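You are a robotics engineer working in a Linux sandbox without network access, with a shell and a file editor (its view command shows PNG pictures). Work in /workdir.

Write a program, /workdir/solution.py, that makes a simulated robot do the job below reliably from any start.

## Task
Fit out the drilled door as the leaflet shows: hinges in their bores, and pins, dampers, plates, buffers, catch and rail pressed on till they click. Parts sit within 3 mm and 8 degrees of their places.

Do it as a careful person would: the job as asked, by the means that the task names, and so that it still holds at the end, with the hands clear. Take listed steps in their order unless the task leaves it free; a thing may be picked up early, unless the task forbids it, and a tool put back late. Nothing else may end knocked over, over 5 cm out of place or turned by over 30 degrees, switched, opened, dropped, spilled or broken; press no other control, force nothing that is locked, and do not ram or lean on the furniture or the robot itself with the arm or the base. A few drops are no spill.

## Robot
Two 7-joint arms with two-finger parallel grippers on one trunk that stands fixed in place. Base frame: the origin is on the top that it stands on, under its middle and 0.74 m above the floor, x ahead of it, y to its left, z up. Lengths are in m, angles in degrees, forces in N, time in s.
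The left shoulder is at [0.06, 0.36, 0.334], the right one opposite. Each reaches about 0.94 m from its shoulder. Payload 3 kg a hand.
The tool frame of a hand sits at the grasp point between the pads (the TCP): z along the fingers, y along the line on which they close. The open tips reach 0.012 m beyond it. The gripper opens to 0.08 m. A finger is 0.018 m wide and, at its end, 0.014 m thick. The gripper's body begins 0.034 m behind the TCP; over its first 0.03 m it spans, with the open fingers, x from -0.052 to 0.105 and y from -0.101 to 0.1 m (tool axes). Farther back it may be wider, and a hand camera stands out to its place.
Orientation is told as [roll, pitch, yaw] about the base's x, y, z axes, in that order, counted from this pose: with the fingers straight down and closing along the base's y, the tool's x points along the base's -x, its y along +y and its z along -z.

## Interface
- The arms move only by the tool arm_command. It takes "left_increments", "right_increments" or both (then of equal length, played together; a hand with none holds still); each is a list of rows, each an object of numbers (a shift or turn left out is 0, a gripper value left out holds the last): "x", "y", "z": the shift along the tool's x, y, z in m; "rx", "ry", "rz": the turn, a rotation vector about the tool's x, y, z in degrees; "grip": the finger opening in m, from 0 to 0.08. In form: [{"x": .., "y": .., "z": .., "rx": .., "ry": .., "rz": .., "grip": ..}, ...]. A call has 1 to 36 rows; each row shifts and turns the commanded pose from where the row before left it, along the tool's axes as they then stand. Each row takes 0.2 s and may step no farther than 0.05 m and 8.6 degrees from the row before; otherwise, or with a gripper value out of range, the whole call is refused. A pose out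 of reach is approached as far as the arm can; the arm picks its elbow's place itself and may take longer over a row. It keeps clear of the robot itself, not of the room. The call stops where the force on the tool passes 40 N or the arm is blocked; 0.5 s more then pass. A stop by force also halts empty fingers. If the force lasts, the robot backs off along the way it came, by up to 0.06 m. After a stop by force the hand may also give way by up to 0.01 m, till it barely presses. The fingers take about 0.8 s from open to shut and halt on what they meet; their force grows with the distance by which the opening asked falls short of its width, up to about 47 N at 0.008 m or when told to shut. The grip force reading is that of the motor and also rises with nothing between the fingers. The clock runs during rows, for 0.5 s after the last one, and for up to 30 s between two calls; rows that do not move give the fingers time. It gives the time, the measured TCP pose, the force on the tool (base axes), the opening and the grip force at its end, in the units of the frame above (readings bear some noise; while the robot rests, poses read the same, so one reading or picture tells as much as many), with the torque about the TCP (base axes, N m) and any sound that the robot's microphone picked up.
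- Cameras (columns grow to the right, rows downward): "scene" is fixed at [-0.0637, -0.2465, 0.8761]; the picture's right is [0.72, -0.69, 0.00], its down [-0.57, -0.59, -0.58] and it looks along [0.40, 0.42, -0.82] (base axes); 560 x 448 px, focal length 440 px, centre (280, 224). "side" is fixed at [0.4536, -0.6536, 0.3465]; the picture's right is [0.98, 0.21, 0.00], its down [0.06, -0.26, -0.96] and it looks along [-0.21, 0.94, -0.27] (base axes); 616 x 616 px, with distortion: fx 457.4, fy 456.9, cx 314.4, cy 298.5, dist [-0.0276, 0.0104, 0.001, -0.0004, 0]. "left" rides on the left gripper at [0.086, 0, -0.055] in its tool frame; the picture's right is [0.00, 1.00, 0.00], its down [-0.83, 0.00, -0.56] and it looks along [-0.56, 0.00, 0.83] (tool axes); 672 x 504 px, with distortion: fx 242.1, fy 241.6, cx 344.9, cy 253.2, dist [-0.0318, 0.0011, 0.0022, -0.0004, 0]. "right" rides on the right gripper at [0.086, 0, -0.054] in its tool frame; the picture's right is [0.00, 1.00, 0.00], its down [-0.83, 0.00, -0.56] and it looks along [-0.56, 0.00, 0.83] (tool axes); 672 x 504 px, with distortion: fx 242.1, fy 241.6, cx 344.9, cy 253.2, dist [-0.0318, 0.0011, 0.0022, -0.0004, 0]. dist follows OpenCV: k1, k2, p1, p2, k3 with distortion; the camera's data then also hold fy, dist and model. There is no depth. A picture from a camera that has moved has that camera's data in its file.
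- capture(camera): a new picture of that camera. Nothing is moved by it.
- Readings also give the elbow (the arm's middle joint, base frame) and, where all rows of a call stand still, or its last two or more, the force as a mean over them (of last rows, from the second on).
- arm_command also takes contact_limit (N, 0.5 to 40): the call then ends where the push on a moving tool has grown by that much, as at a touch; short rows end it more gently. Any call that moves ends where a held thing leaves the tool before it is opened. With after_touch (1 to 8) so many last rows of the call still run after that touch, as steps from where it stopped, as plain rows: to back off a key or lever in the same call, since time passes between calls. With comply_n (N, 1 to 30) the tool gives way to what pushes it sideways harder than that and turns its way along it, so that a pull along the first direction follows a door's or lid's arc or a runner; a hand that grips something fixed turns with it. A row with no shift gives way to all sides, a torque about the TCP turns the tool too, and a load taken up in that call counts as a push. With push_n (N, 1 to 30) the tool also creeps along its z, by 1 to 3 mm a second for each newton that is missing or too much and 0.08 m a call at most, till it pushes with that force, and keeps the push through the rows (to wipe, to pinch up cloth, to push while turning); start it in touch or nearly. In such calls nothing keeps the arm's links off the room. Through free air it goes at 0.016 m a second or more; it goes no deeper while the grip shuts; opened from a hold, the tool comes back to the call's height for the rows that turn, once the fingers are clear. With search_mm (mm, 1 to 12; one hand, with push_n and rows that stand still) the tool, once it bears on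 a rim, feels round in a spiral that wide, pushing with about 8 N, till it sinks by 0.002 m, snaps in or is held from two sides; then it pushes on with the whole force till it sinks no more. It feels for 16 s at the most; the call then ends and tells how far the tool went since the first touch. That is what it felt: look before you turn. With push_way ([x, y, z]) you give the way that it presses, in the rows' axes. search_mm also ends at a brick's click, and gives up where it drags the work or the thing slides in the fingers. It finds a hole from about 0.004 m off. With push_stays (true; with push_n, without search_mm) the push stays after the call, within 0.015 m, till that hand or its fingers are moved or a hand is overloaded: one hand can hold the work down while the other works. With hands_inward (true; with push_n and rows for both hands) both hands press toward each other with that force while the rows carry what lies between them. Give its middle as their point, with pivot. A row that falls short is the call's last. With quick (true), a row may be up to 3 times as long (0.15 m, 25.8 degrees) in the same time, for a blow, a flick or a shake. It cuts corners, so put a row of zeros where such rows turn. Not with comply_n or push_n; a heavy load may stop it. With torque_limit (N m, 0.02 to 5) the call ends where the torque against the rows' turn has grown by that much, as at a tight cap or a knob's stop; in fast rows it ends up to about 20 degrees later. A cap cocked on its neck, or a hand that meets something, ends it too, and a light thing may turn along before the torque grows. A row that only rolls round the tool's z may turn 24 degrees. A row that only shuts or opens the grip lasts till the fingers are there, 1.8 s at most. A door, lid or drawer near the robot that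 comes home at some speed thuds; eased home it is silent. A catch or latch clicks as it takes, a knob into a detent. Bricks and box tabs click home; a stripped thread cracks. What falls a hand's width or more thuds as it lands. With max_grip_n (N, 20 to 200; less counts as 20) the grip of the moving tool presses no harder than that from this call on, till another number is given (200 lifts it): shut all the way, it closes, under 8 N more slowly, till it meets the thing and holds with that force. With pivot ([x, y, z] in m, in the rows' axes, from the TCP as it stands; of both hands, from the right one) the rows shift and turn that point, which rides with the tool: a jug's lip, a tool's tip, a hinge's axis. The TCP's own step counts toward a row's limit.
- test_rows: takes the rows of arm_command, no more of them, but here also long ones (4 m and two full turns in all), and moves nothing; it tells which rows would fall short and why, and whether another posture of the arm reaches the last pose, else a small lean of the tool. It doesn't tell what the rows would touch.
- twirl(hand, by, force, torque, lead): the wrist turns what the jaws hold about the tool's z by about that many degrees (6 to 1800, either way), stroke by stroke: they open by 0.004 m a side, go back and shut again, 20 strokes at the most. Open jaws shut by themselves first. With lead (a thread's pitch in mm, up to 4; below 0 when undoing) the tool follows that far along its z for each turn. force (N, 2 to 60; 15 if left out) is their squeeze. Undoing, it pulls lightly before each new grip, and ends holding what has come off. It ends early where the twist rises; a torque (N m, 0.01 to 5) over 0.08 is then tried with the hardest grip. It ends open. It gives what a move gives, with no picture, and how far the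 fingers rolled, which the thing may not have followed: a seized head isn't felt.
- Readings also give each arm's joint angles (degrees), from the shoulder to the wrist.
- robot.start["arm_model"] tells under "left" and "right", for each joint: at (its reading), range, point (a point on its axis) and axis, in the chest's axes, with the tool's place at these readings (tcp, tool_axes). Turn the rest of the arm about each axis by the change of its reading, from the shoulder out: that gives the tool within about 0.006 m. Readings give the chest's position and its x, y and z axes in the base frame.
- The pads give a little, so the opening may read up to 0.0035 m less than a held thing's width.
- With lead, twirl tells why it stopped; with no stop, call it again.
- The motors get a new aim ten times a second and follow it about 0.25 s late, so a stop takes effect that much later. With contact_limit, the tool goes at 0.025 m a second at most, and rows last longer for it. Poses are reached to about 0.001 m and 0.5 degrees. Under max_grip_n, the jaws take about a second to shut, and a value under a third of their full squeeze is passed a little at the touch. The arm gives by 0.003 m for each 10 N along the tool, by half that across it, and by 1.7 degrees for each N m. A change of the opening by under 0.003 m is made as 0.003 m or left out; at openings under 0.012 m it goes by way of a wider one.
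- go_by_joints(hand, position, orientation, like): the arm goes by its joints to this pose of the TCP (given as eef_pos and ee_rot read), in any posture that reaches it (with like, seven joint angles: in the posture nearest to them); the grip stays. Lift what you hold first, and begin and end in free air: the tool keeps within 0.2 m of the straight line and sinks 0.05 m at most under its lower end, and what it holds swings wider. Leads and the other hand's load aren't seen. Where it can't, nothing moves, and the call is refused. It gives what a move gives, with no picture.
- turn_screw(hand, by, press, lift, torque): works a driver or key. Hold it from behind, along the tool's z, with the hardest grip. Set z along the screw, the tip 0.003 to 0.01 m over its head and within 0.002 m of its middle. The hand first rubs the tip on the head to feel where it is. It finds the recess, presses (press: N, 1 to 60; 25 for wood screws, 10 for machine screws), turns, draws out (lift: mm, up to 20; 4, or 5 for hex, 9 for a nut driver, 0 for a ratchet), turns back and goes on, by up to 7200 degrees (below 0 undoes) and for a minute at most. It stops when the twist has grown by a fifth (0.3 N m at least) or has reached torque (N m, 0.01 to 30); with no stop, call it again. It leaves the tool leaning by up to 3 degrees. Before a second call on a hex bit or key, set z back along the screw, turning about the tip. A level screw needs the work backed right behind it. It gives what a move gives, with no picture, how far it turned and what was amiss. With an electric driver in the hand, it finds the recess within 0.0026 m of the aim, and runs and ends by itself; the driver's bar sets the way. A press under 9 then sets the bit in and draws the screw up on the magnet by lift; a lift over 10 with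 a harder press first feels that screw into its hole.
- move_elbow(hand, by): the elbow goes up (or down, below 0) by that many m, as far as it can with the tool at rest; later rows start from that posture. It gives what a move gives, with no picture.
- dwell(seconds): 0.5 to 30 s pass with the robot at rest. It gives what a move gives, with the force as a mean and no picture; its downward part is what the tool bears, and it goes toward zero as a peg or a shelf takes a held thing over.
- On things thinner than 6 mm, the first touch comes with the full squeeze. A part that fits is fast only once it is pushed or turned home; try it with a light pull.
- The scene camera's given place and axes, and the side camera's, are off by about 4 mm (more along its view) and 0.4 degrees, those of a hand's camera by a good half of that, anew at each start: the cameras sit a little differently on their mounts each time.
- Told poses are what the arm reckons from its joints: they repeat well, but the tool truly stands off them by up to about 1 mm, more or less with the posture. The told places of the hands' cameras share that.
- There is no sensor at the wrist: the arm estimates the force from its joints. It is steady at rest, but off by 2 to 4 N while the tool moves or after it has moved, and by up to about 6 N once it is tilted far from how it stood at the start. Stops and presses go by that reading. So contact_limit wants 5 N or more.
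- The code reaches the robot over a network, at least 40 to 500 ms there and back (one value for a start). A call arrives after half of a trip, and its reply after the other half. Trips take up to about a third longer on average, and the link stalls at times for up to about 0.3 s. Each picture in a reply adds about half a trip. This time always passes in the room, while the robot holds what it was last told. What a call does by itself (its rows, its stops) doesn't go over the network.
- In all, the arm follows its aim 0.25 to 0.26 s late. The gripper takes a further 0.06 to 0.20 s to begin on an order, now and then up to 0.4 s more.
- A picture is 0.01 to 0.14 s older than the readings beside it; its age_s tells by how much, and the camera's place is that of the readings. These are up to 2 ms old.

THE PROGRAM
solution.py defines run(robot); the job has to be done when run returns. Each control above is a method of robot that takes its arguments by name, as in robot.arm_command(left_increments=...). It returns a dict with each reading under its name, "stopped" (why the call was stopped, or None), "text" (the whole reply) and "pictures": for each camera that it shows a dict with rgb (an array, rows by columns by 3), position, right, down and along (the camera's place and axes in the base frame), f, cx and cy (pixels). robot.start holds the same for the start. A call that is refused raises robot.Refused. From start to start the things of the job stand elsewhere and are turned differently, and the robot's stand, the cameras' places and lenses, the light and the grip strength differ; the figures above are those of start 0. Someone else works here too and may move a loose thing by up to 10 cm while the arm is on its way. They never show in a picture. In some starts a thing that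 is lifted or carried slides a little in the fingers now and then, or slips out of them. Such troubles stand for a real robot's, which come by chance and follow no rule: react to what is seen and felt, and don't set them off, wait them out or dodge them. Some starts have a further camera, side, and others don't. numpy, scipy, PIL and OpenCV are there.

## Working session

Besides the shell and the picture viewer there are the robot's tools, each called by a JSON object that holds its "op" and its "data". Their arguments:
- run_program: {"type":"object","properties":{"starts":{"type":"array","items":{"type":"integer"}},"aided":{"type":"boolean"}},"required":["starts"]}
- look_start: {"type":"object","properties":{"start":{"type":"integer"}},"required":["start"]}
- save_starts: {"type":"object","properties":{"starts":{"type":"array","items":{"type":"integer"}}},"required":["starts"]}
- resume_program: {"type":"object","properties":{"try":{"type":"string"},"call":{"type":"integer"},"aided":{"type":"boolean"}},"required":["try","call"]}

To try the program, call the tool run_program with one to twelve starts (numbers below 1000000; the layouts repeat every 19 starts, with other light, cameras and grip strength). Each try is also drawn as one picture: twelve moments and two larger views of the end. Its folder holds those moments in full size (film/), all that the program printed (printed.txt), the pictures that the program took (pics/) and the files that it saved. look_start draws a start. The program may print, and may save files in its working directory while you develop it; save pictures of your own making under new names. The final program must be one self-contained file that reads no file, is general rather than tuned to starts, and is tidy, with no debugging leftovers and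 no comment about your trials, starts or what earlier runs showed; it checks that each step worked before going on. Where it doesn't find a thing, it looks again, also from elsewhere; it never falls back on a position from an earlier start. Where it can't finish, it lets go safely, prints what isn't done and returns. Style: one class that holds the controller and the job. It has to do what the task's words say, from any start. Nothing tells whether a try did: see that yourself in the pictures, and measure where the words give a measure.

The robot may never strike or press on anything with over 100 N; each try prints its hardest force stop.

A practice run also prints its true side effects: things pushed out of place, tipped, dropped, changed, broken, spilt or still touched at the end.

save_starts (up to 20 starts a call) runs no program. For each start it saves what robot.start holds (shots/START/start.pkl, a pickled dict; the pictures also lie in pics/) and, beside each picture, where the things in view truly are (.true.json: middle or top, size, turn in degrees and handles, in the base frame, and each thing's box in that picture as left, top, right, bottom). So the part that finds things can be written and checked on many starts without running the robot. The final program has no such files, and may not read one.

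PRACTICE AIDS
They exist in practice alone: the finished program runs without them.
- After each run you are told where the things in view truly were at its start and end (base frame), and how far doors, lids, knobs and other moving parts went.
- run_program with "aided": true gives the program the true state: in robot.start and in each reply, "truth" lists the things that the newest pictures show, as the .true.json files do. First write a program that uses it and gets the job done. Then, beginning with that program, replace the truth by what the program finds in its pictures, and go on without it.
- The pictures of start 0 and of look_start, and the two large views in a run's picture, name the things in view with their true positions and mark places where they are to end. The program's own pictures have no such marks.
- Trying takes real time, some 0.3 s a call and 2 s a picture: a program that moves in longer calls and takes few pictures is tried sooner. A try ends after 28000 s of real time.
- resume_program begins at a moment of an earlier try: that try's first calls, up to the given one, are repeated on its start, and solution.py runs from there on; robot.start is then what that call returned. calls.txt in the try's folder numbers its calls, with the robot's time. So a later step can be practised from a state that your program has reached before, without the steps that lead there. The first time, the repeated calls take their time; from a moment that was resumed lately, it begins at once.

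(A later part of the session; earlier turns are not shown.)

View /workdir/runs/014_start11/film.png

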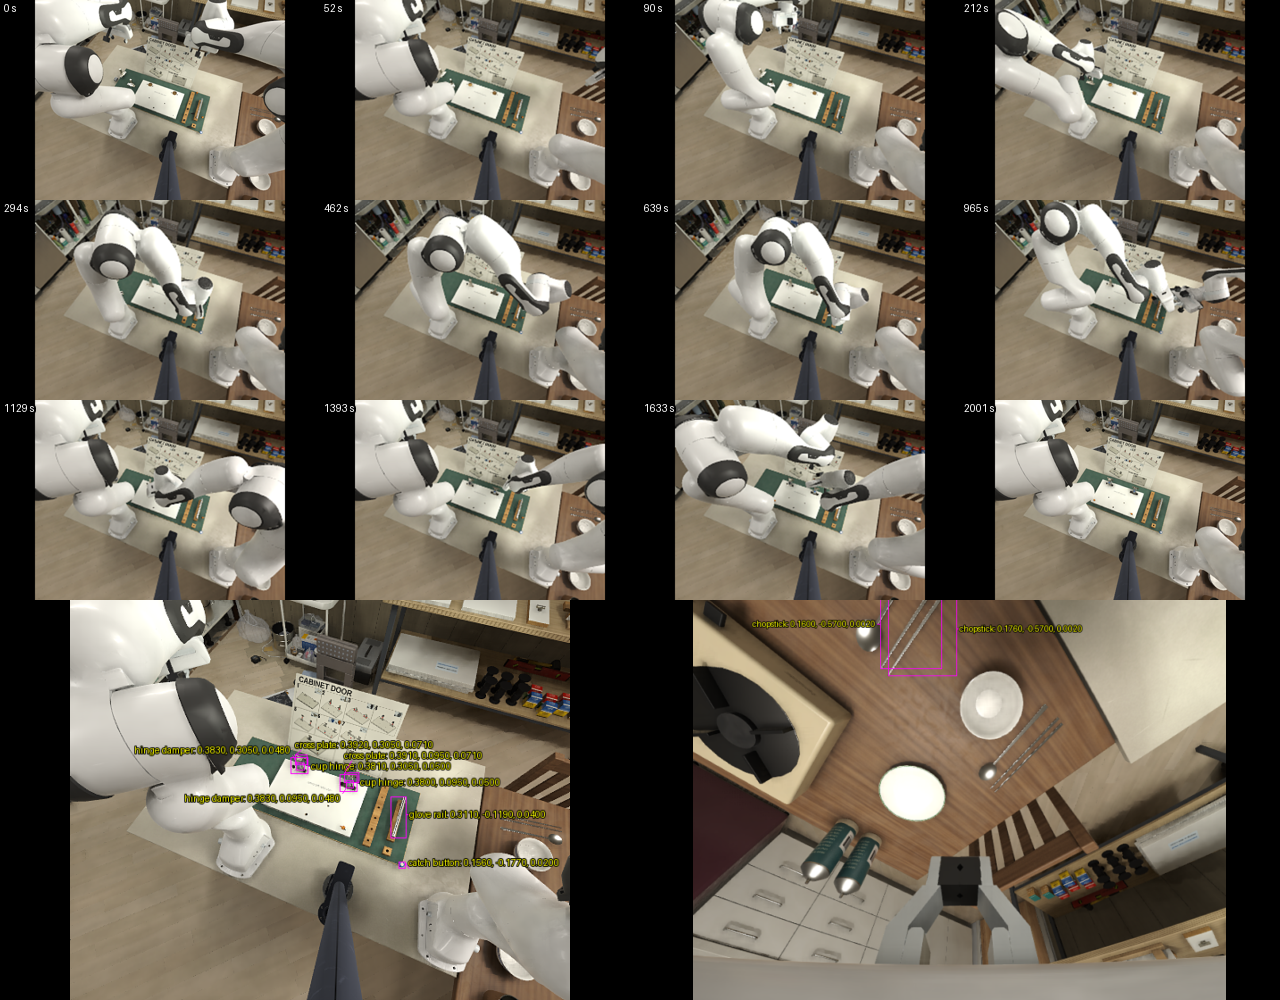

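```bash
cd /workdir; wc -l dev/src/*.py dev/*.py; ls runs
```

```text
   209 dev/src/a_geo.py
   181 dev/src/b_things.py
   299 dev/src/c_vis.py
   878 dev/src/d_ctl.py
    43 dev/base.py
    56 dev/cal0.py
    10 dev/col2.py
    47 dev/collect.py
    19 dev/crop.py
    10 dev/d2.py
    34 dev/devkit.py
    31 dev/dims.py
    40 dev/dv.py
    27 dev/e1.py
    39 dev/ex.py
    19 dev/fake.py
    18 dev/gv.py
    13 dev/ht.py
    20 dev/ht2.py
    17 dev/ht3.py
    10 dev/ht4.py
     8 dev/ih.py
    13 dev/job.py
    22 dev/kin.py
    14 dev/lay.py
    13 dev/leafrect.py
    16 dev/lf.py
     9 dev/mont.py
    32 dev/pt.py
    12 dev/rt.py
    12 dev/s1.py
    18 dev/s2.py
    24 dev/st.py
    19 dev/t1.py
     9 dev/t2.py
    11 dev/t3.py
    12 dev/t4.py
    19 dev/t5.py
     4 dev/t6.py
    91 dev/vis0.py
    52 dev/vt.py
    20 dev/vt2.py
    26 dev/x1.py
  2476 total
002_start0
003_start0
004_start0
005_start2
006_start4
007_start4
008_start0
009_start11
009_start17
009_start3
010_start4
011_start4
012_start11
012_start16
013_start11
014_start11
014_start4
```

```bash
cd /workdir; cat dev/src/a_geo.py
```

```text
"""Fits out a drilled cabinet door with two arms, guided by the hand cameras.

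Lengths are in mm, angles in degrees, forces in N; poses are 4 x 4 matrices in the base frame.
A solid is a box or cylinder: its pose, with the half sizes and a "round" flag in the last row.
"""
import heapq
from itertools import product
from types import SimpleNamespace as Record

import cv2
import numpy as np
from scipy.spatial.transform import Rotation

X, Y, Z = np.eye(3)


class Setback(Exception):
    """A step did not go as planned and has to be tried afresh."""


# ---------------------------------------------------------------- geometry

def shift(vector):
    vector = np.asarray(vector, float)
    pose = np.tile(np.eye(4), vector.shape[:-1] + (1, 1))
    pose[..., :3, 3] = vector
    return pose


def turn(axis, angle=1.0):
    vector = np.multiply.outer(angle, axis)
    pose = shift(0 * vector)
    pose[..., :3, :3] = Rotation.from_rotvec(vector.reshape(-1, 3), degrees=True).as_matrix().reshape(
        vector.shape + (3,))
    return pose


def turn_vector(pose):
    return Rotation.from_matrix(pose[..., :3, :3]).as_rotvec(degrees=True)


def put(pose, points):
    return np.asarray(points) @ np.swapaxes(pose[..., :3, :3], -1, -2) + (
        pose[:3, 3] if pose.ndim == 2 else pose[..., None, :3, 3])


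def unit(vectors):
    vectors = np.asarray(vectors) + 1e-9
    return vectors / np.linalg.norm(vectors, axis=-1, keepdims=True)


def combine(*stacks):
    """All products of one pose from each stack."""
    poses = np.eye(4)[None]
    for stack in stacks:
        poses = (poses[:, None] @ np.reshape(stack, (-1, 4, 4))).reshape(-1, 4, 4)
    return poses


inv, norm = np.linalg.inv, np.linalg.norm
DOWN = turn(Y, 180)


def box(x0, x1, y0, y1, z0, z1, pose=np.eye(4), is_round=False):
    solid = pose @ shift([(x0 + x1) / 2, (y0 + y1) / 2, (z0 + z1) / 2])
    solid[3] = abs(x1 - x0) / 2, abs(y1 - y0) / 2, abs(z1 - z0) / 2, is_round
    return solid


def cylinder(radius, z0, z1, pose=np.eye(4)):
    return box(-radius, radius, -radius, radius, z0, z1, pose, True)


def place(pose, solids):
    frames = np.array(solids)
    frames[..., 3, :] = 0, 0, 0, 1
    placed = pose[..., None, :, :] @ frames
    placed[..., 3, :] = np.asarray(solids)[..., 3, :]
    return placed


def grown(solids, margin):
    solids = np.array(solids)
    solids[..., 3, :3] += margin
    return solids


def clearance(bodies, obstacles, far=20.0):
    """The gap between each body (a stack of solids) and the obstacles, by separating axes."""
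    a, b = bodies.reshape(-1, 4, 4), np.reshape(obstacles, (-1, 4, 4))
    gaps = np.full(len(a), far)
    if len(a):
        size_a, size_b = ((abs(s[:, :3, :3]) * s[:, 3:, :3]).sum(2) for s in (a, b))
        low, high = (a[:, :3, 3] - size_a).min(0) - far, (a[:, :3, 3] + size_a).max(0) + far
        near = ((b[:, :3, 3] + size_b > low) & (b[:, :3, 3] - size_b < high)).all(1)
        b, size_b = b[near], size_b[near]
        i, j = np.nonzero(np.logical_and.reduce(
            [abs(a[:, k, 3:] - b[:, k, 3]) - size_a[:, k:k + 1] - size_b[:, k] < far for k in range(3)]))
        for start in range(0, len(i), 20000):
            chunk = slice(start, start + 20000)
            np.minimum.at(gaps, i[chunk], separation(a[i[chunk]], b[j[chunk]]))
    return gaps.reshape(bodies.shape[:-2]).min(-1)


def separation(a, b):
    apart = (a[:, :3, 3] - b[:, :3, 3])[:, None]
    u, v = a[:, :3, :3].transpose(0, 2, 1), b[:, :3, :3].transpose(0, 2, 1)
    radial = [apart - w[:, 2:] * (apart * w[:, 2:]).sum(2, keepdims=True) for w in (u, v)]
    axes = unit(np.concatenate([u, v, np.cross(u[:, :, None], v[:, None]).reshape(-1, 9, 3), *radial], 1))
    gap = abs((axes * apart).sum(2))
    for s in (a, b):
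        x, y, z = np.moveaxis(abs(axes @ s[:, :3, :3]) * s[:, 3:, :3], 2, 0)
        gap -= z + np.where(s[:, 3, 3:] > 0, np.hypot(x, y), x + y)
    return gap.max(1)


def blocked(points, eye, solids):
    """Which points have one of the solids between them and the eye."""
    solids = np.reshape(solids, (-1, 4, 4))
    half = solids[:, 3:, :3] - 0.1
    start = (points - solids[:, None, :3, 3]) @ solids[:, :3, :3]
    ray = (eye - points) @ solids[:, :3, :3] + 1e-9
    first, last = (-half * np.sign(ray) - start) / ray, (half * np.sign(ray) - start) / ray
    r = solids[:, 3, 3] > 0
    a, b = (ray[r, :, :2] ** 2).sum(2), (start[r, :, :2] * ray[r, :, :2]).sum(2)
    root = np.sqrt(np.maximum(b * b - a * ((start[r, :, :2] ** 2).sum(2) - half[r, :, 0] ** 2), 0))
    first[r, :, :2], last[r, :, :2] = ((-b - root) / a)[..., None], ((-b + root) / a)[..., None]
    return (np.minimum(last.min(2), 1) > np.maximum(first.max(2), 0) + 1e-5).any(0)


# ---------------------------------------------------------------- the robot

UPPER_ARM, FOREARM, HAND = np.array([[82.5, 0, 316], [-82.5, 0, 384], [-88, 0, 207]])
ACROSS = turn(X, 90)
PALM = np.array([
    box(-21, 21, -104, 104, -60, -32), box(-34, 34, -106, 106, -140, -56), box(-55, -20, -23, 23, -83, -36),
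    box(-18, 18, -17, 17, -19, 13, shift([88, 0, -65]) @ turn(Y, -34)), box(30, 85, -10, 10, -100, -68),
    cylinder(52, -295, -100)])
SPREAD = 7
FINGERS = np.array([box(-width, width, 0, side * thickness, z0, z1) for side in (1, -1)
                    for width, thickness, z0, z1 in ((9, 14.5, -2, 12), (10, 21, -14, -2), (11, 27, -34, -14))])


def fingers(opening):
    solids = np.tile(FINGERS, np.shape(opening) + (1, 1, 1))
    solids[..., 1, 3] += np.multiply.outer(opening, np.sign(FINGERS[:, 1, 3])) / 2
    return solids


def hand_solids(opening):
    return np.concatenate([fingers(opening), PALM])


def arm_frames(arm, joints):
    """The frames of the shoulder, the upper arm, the forearm, the wrist and the tool."""
    q = np.moveaxis(joints * arm.signs, -1, 0)
    shoulder = shift(arm.shoulder) @ turn(Z, q[0])
    upper = shoulder @ turn(Y, q[1]) @ turn(Z, q[2])
    fore = upper @ shift(UPPER_ARM) @ turn(Y, q[3])
    wrist = fore @ shift(FOREARM) @ turn(Z, q[4]) @ turn(Y, q[5])
    return shoulder, upper, fore, wrist, wrist @ shift(HAND) @ turn(Z, q[6])


def arm_solids(arm, joints):
    """The solids of the upper arm, those of the forearm, and the tool's pose."""
    shoulder, upper, fore, wrist, tool = arm_frames(arm, joints)
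    upper = [place(shoulder, [cylinder(60, -125, 125, ACROSS)]),
             place(upper, [cylinder(65, 0, 290), cylinder(65, -115, 115, shift(UPPER_ARM) @ ACROSS)])]
    lower = [place(fore, [cylinder(65, 60, 384, shift([-82.5, 0, 0]))]), place(wrist, [cylinder(58, -130, 130, ACROSS)])]
    return np.concatenate(upper, -3), np.concatenate(lower, -3), tool


def postures(arm, poses):
    """For each tool pose, the joint angles of many postures that reach it and the strain of each."""
    q7 = np.arange(arm.limits[6, 0] + 4, arm.limits[6, 1], 6.0) * arm.signs[6]
    wrist = poses[:, None] @ turn(Z, -q7)
    reach = ((poses[:, None, None, :3, 3] - arm.shoulder) @ wrist[..., :3, :3])[..., 0, :] - HAND
    a, b = norm(UPPER_ARM), norm(FOREARM)
    lean_a, lean_b = np.arctan2(UPPER_ARM[0], UPPER_ARM[2]), np.arctan2(FOREARM[0], FOREARM[2])
    with np.errstate(invalid="ignore"):
        q4 = lean_a - lean_b + np.arccos(((reach ** 2).sum(-1) - a * a - b * b) / (2 * a * b))
        x, z = a * np.sin(lean_a - q4) + FOREARM[0], a * np.cos(lean_a - q4) + FOREARM[2]
        q5 = np.arcsin(-reach[..., 1] / x)
    i, j = np.nonzero(np.isfinite(q5))
    q5 = np.stack([q5[i, j], np.pi - q5[i, j]], 1)
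    q6 = np.arctan2(x[i, j, None] * np.cos(q5), z[i, j, None]) - np.arctan2(reach[i, j, :1], reach[i, j, 2:])
    q4, q5, q6 = np.degrees(np.broadcast_arrays(q4[i, j, None], q5, q6))
    upper = wrist[i, j, None] @ turn(Y, -q6) @ turn(Z, -q5) @ turn(Y, -q4)
    q1, q2, q3 = np.degrees([np.arctan2(upper[..., 1, 2], upper[..., 0, 2]), np.arccos(np.clip(upper[..., 2, 2], -1, 1)),
                             np.arctan2(upper[..., 2, 1], -upper[..., 2, 0])])
    found = np.stack([q1, q2, q3, q4, q5, q6, 0 * q1 + q7[j, None]], -1)
    found = np.concatenate([found, found * [1, -1, 1, 1, 1, 1, 1] + [180, 0, 180, 0, 0, 0, 0]], 1) * arm.signs
    middle, span = arm.limits.mean(1), np.diff(arm.limits)[:, 0] / 2
    found = (found - middle + 180) % 360 - 180 + middle
    room = span - abs(found - middle)
    elbow_drop = np.tile(1 - upper[..., 2, :3] @ UPPER_ARM / a, 2)
    load = (3 * np.exp(-np.maximum(room, 0) / [12, 8, 12, 6, 12, 10, 12]).sum(-1) + 1.5 * elbow_drop
            + 3 * np.exp((30 - found[..., 3]) / 8) + (found[..., 4] / 110) ** 2)
    joints, strain = np.zeros((len(poses), len(q7), 4, 7)), np.full((len(poses), len(q7), 4), np.inf)
    joints[i, j], strain[i, j] = found, np.where(room.min(-1) > 3, load, np.inf)
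    return joints.reshape(-1, 4 * len(q7), 7), strain.reshape(-1, 4 * len(q7))


def best_postures(arm, poses, near, pull=0.003):
    """The easiest posture for each pose, drawn towards the joint angles near, and its cost."""
    joints, cost = postures(arm, poses)
    cost = cost + pull * norm(joints - np.reshape(near, (-1, 1, 7)), axis=2)
    best = np.arange(len(poses)), cost.argmin(1)
    return joints[best], cost[best]
```

```bash
cd /workdir; cat dev/src/b_things.py
```

```text
from a_geo import *


# ---------------------------------------------------------------- the things

def at(x=0.0, y=0.0, z=0.0):
    return shift([x, y, z])


def line(a, b, step):
    """Edge samples: rows of point, direction and length."""
    a, b = np.array([a, b], float)
    count = max(1, round(norm(b - a) / step))
    points = a + np.outer((np.arange(count) + 0.5) / count, b - a)
    return np.c_[points, np.tile(np.r_[unit(b - a), norm(b - a) / count], (count, 1))]


def ring(radius, pose, step=1.5):
    count = max(12, round(2 * np.pi * radius / step))
    spokes = pose @ turn(Z, np.arange(count) * 360 / count) @ shift(radius * X)
    return np.c_[spokes[:, :3, 3], spokes[:, :3, 1], np.full(count, 2 * np.pi * radius / count)]


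def rectangle(x, y, pose, step=1.5):
    corners = put(pose, [[x, y, 0], [-x, y, 0], [-x, -y, 0], [x, -y, 0]])
    return np.vstack([line(corners[i - 1], corners[i], step) for i in range(4)])


def shape(name, solids, marks=(), step=1.5, unseen=(), spots=(), rests=(), shaft=0, pinches=(), presses=None,
          turns=1, travel=0):
    """A rigid thing's model.

    Marks are edges beside those of the solids; unseen solids have no edges. Spots are (point, the way
    it faces, tint). Rests are the directions that can point down when it lies loose. It looks the same
    in so many turns about its z, and goes home by travel from where it first meets its seat.
    """
    edges = list(marks)
    for solid in solids:
        pose, (x, y, z, is_round) = np.r_[solid[:3], [[0, 0, 0, 1]]], solid[3]
        for end in (pose @ at(z=z), pose @ at(z=-z)):
            edges.append(ring(x, end, step) if is_round else rectangle(x, y, end, step))
        if not is_round:
            edges += [line(*put(pose, [[a, b, -z], [a, b, z]]), step) for a in (x, -x) for b in (y, -y)]
    edges = np.vstack(edges)
    middle = (edges[:, :3].min(0) + edges[:, :3].max(0)) / 2
    every_solid = np.array([*solids, *unseen])
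    return Record(name=name, solids=every_solid, turned=[s for s in solids if s[3, 3]], edges=edges, step=step,
                  middle=middle, radius=norm(edges[:, :3] - middle, axis=1).max(), spots=spots, rests=rests,
                  shaft=shaft, travel=travel or shaft, symmetry=turn(Z, np.arange(turns) * 360 / turns), presses=presses,
                  grasps=np.concatenate([grasps(every_solid, *pinch) for pinch in pinches]) if pinches else None)


GRASP = np.dtype([("pose", float, (4, 4)), ("width", float), ("opening", float), ("use", int), ("cost", float)])
MOVING, PASSING, FITTING, DRAGGING = range(4)
ON_X, ON_Z = turn(Z, 90), turn(X, 90)


def listed(poses, width, opening, cost, use=MOVING):
    found = np.zeros(len(poses), GRASP)
    found["pose"], found["width"], found["opening"], found["use"], found["cost"] = poses, width, opening, use, cost
    return found


def grasps(solids, pinch, width, use, cost=0.0):
    """The ways to close the fingers on a point along the y of the pinch, and what they are good for."""
    on_pad = np.array([[x, 0, z] for x in (0, 5.5, -5.5) for z in (8.5, 3.5)])
    poses = combine(pinch, turn(Z, [0, 180]), turn(Y, np.arange(0, 360, 15)), shift(-on_pad))
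    found = listed(poses, width, width + SPREAD, cost + np.tile(0.08 * abs(on_pad).sum(1), 48), use)
    way_in = place(at(z=-12), hand_solids(width + SPREAD))
    return found[clearance(place(poses, np.concatenate([hand_solids(width + 4), way_in])), solids, 2.0) > 1.4]


def pushes(spot, opening, leans=()):
    """The ways to set the fingertips on a spot that faces up: squarely, or leaning with their edge on it."""
    poses, costs = [DOWN], [0]
    for lean, beyond, side in product(leans, (0, 2.5, 5), (1, -1)):
        poses.append(at(side * beyond) @ DOWN @ turn(Y, side * lean) @ at(side * 9))
        costs.append(0.3 + beyond * lean / 50 + 0.3 * (beyond == 0))
    return listed(combine(spot, turn(Z, [0, 180]), poses, at(z=-12)), opening, opening, costs * 2)


def rough_grasps(form, pose, traits):
    """Grasps of a part at this pose, each by its yaw, pitch, roll, the part's place on the pads and the play."""
    yaw, pitch, roll, across, depth, play = traits.T
    tools = turn(Z, yaw) @ DOWN @ turn(Y, pitch) @ turn(X, roll)
    tools = inv(pose) @ shift(put(pose, form.middle + 2 * Z * (form.shaft > 0))) @ tools
    solids = place(inv(tools), form.solids)
    x, y, z = np.moveaxis(abs(solids[..., 1, :3]) * solids[..., 3, :3], 2, 0)
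    half = z + np.where(solids[..., 3, 3] > 0, np.hypot(x, y), x + y)
    low, high = (solids[..., 1, 3] - half).min(1), (solids[..., 1, 3] + half).max(1)
    cost = (0.03 * across ** 2 + 0.015 * depth ** 2 + 0.1 * (high - low - np.min(high - low)) + (roll / 12) ** 2
            + 0.15 * (SPREAD - play) ** 2 + 100 * (high - low > 70))
    return listed(tools @ shift(np.c_[-across, (low + high) / 2, -depth]), high - low, high - low + play, cost)


def tight_grasps(form, pose, obstacles, random):
    """Breeds grasps from all sides that fit into a tight place; they are only good for moving the part."""
    low, high = np.array([[-180, -40, -20, -6.5, 3, 3], [180, 45, 20, 6.5, 10, SPREAD]])
    traits = random.uniform(low, high, (3000, 6))
    for scatter in 0.15, 0.1, 0.07, 0.05, 0.03, 0.02:
        found = rough_grasps(form, pose, traits)
        tools, hands = pose @ found["pose"], hands_of(found)
        gap = np.min([clearance(place(tools @ at(z=z), hands), obstacles, 3.0) for z in (0, -20)], 0)
        gap = np.minimum(gap, clearance(place(found["pose"], PALM[:3]), form.solids, 5.0) - 2)
        order = np.argsort(0.25 * found["cost"] + (traits[:, 1] / 70) ** 2 - gap - np.minimum(gap, 1))
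        best = np.concatenate([order[(traits[order, 0] + 180) // 20 == sector][:5] for sector in range(18)])
        traits = traits[best] + random.normal(0, scatter, (14, len(best), 6)) * np.r_[60, (high - low)[1:]]
        traits = np.clip(traits.reshape(-1, 6), low, high)
    return found[gap > 0]


def hands_of(grasps, margin=0):
    """The solids of the open hand for each grasp, with a margin round the palm."""
    return np.concatenate([fingers(grasps["opening"]), np.tile(grown(PALM, margin), (len(grasps), 1, 1, 1))], 1)


DARK, ORANGE, BLUE = range(3)


def peg(name, shaft_radius, shaft, head_radius, length, tint, marks=()):
    return shape(name, [cylinder(shaft_radius, 2.5, shaft), cylinder(head_radius, shaft, length)], marks, step=1.0,
                 unseen=[cylinder(shaft_radius / 2, 0, 2.5)], rests=(-Z, Z, X), shaft=shaft, turns=24,
                 spots=[([0, 0, z], 0 * Z, tint) for z in (4, shaft, shaft + 3)],
                 pinches=[(at(z=length - 3.5), 2 * head_radius, FITTING), (at(z=shaft - 5), 2 * shaft_radius, PASSING),
                          (at(z=shaft - 6.3), 2 * shaft_radius, PASSING, 0.4)],
                 presses=pushes(at(z=length), 0, (1, 6, 12, 20, 27)))


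TABLE = box(-300, 900, -1000, 1000, -100, 0)
TRUNK = [cylinder(48, 0, 95), box(-95, 62, -40, 40, 90, 122), cylinder(28, 0, 900, at(z=100) @ turn(Y, -14.5))]
BOARD = shape("board", [box(-135, 135, -254, -226, 0, 16), box(-85, 85, -329, -301, 0, 16),
                        box(-140, -112, -329, -301, 0, 16)],
              [ring(3.8 if x < 50 else 2.7, at(x, -240, 16)) for x in range(-115, 116, 46)]
              + [ring(4.8, at(-126, -315, 16)), rectangle(153, 378, at(), 4), rectangle(155, 380, at(z=-9), 4)],
              step=4, unseen=[box(-155, 155, -380, 380, -9, 0)])
DOOR = shape("door", [box(-110, 110, -180, 180, -18, 0)],
             [ring(radius, at(x, y * side)) for x, y, radius in (
                 (87.5, 105, 17.3), (81.5, 129, 3.8), (81.5, 81, 3.8), (-25, 64, 3.7), (-90, 155, 2.5))
              for side in (1, -1)] + [ring(4.8, at(-88))], step=4)
SHEET = turn(Y, -60)
LEAFLET = shape("leaflet", [box(8, 305, -210, 210, -1, 0, SHEET)],
                [rectangle(43.5, y, SHEET @ at(x, side * y), 4) for x, y, side in (
                    (58.5, 100.5, 1), (58.5, 100.5, -1), (232.5, 100.5, 1), (232.5, 100.5, -1), (145.5, 50.2, 1),
                    (145.5, 50.2, -1))] + [rectangle(34, 56, SHEET @ at(53, -101), 2)],
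                step=8, unseen=[box(0, 305, -210, 210, -150, -1, SHEET)])

HINGE = shape(
    "hinge", [cylinder(17, 0, 12), box(-15, 2, -33, 33, 12, 13.5), box(-4, 16, -10, 10, 13.5, 22),
              box(3, 15, -8, 8, 22, 70)],
    [ring(4, at(-6, y, 13.5)) for y in (24, -24)] + [ring(2.75, at(3, 0, z) @ turn(Y, 90)) for z in (33, 57)],
    rests=(-Z, [1, 0, 0.035], [-1, 0, 0.3], [0.7, 0.7, 0.1], [0.7, -0.7, 0.1], [-0.5, 0.75, 0.4], [-0.5, -0.75, 0.4]),
    pinches=[(at(9, 0, 60), 16, FITTING), (at(9, 0, 60) @ ON_X, 12, FITTING, 0.5), (at(9, 0, 34), 16, PASSING),
             (at(9, 0, 34) @ ON_X, 12, PASSING), (at(0, 0, 6), 34, PASSING, 1)], travel=12)
DAMPER = shape(
    "damper", [box(-8.75, 8.75, -10.75, 10.75, 0, 22), box(-21.75, -8.75, -8.5, 8.5, 0, 21)],
    [rectangle(6.15, 8.15, at(z=z)) for z in (0, 22)] + [ring(4.75, at(-15.5, 0, 21))],
    spots=[([-15.5, 0, 21], Z, BLUE)] * 4 + [([0, 0, 22], Z, DARK), ([0, 0, 0], -Z, DARK)],
    rests=(-Z, Z, X, -X, Y, -Y), travel=48, presses=pushes(at(z=22), 18.5),
    pinches=[(at(0, 0, 16), 21.5, FITTING), (at(-6.5, 0, 17) @ ON_X, 30.5, FITTING, 1), (at(0, 0, 4.5), 21.5, PASSING),
             (at(-15, 0, 10.5), 17, PASSING), (at(-6.5, 0, 4.5) @ ON_X, 30.5, PASSING), (at(-5, 0, 11) @ ON_Z, 22, PASSING)])
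PLATE = shape(
    "plate", [box(-8.75, 8.75, -10.75, 10.75, 0, 24), box(8.75, 11.75, -26, 26, 6, 22)],
    [rectangle(6.15, 8.15, at(z=z)) for z in (0, 24)] + [ring(3, at(8.75, y, 14) @ turn(Y, 90)) for y in (18.5, -18.5)],
    spots=[([0, 0, 24], Z, DARK), ([0, 0, 0], -Z, DARK)] * 2,
    rests=(-Z, Z, X, -X, [-0.66, 0.75, 0], [-0.66, -0.75, 0]), travel=26, presses=pushes(at(z=24), 18.5),
    pinches=[(at(-2.5, 0, 18.5), 21.5, FITTING), (at(1.5, 0, 17) @ ON_X, 20.5, FITTING), (at(-2.5, 0, 4.5), 21.5, PASSING),
             (at(-2.5, 0, 12) @ ON_Z, 24, PASSING)] + [(at(10.25, y, 14) @ ON_X, 3, PASSING, 1) for y in (20, -20)])
PIN = peg("pin", 3.5, 12, 6, 22, DARK)
BUFFER = peg("buffer", 2.5, 9, 7, 20, ORANGE)
CATCH = peg("catch", 4.5, 10, 9, 22, BLUE, [ring(5.8, at(z=22), 1)])
RAIL = shape(
    "rail", [cylinder(6, -82, 82, at(z=45) @ ACROSS)] + [
        cylinder(radius, z0, z1, at(y=y)) for y in (64, -64) for radius, z0, z1 in ((3.5, 0, 11), (5.2, 11, 40))],
    step=2.5, rests=(-Z, X, -X), shaft=11, turns=2, presses=pushes(at(z=51) @ ON_X, 0),
    pinches=[(at(z=45) @ ON_X, 12, FITTING), (at(0, 64, 26) @ ON_X, 10.4, PASSING), (at(0, 64, 26), 10.4, PASSING)])
SMALL_PARTS = (HINGE, DAMPER, PLATE, PIN, BUFFER, CATCH)

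CUPS = [at(87.5, y, -12) for y in (105, -105)]
SEATS = ([(HINGE, cup) for cup in CUPS] + [(PIN, cup @ at(-6, y, 1.5)) for cup in CUPS for y in (24, -24)]
         + [(DAMPER, cup @ at(9, 0, 22)) for cup in CUPS] + [(PLATE, cup @ at(9, 0, 44)) for cup in CUPS]
         + [(BUFFER, at(-90, y, -9)) for y in (155, -155)] + [(CATCH, at(-88, 0, -10)), (RAIL, at(-25, 0, -11))])
```

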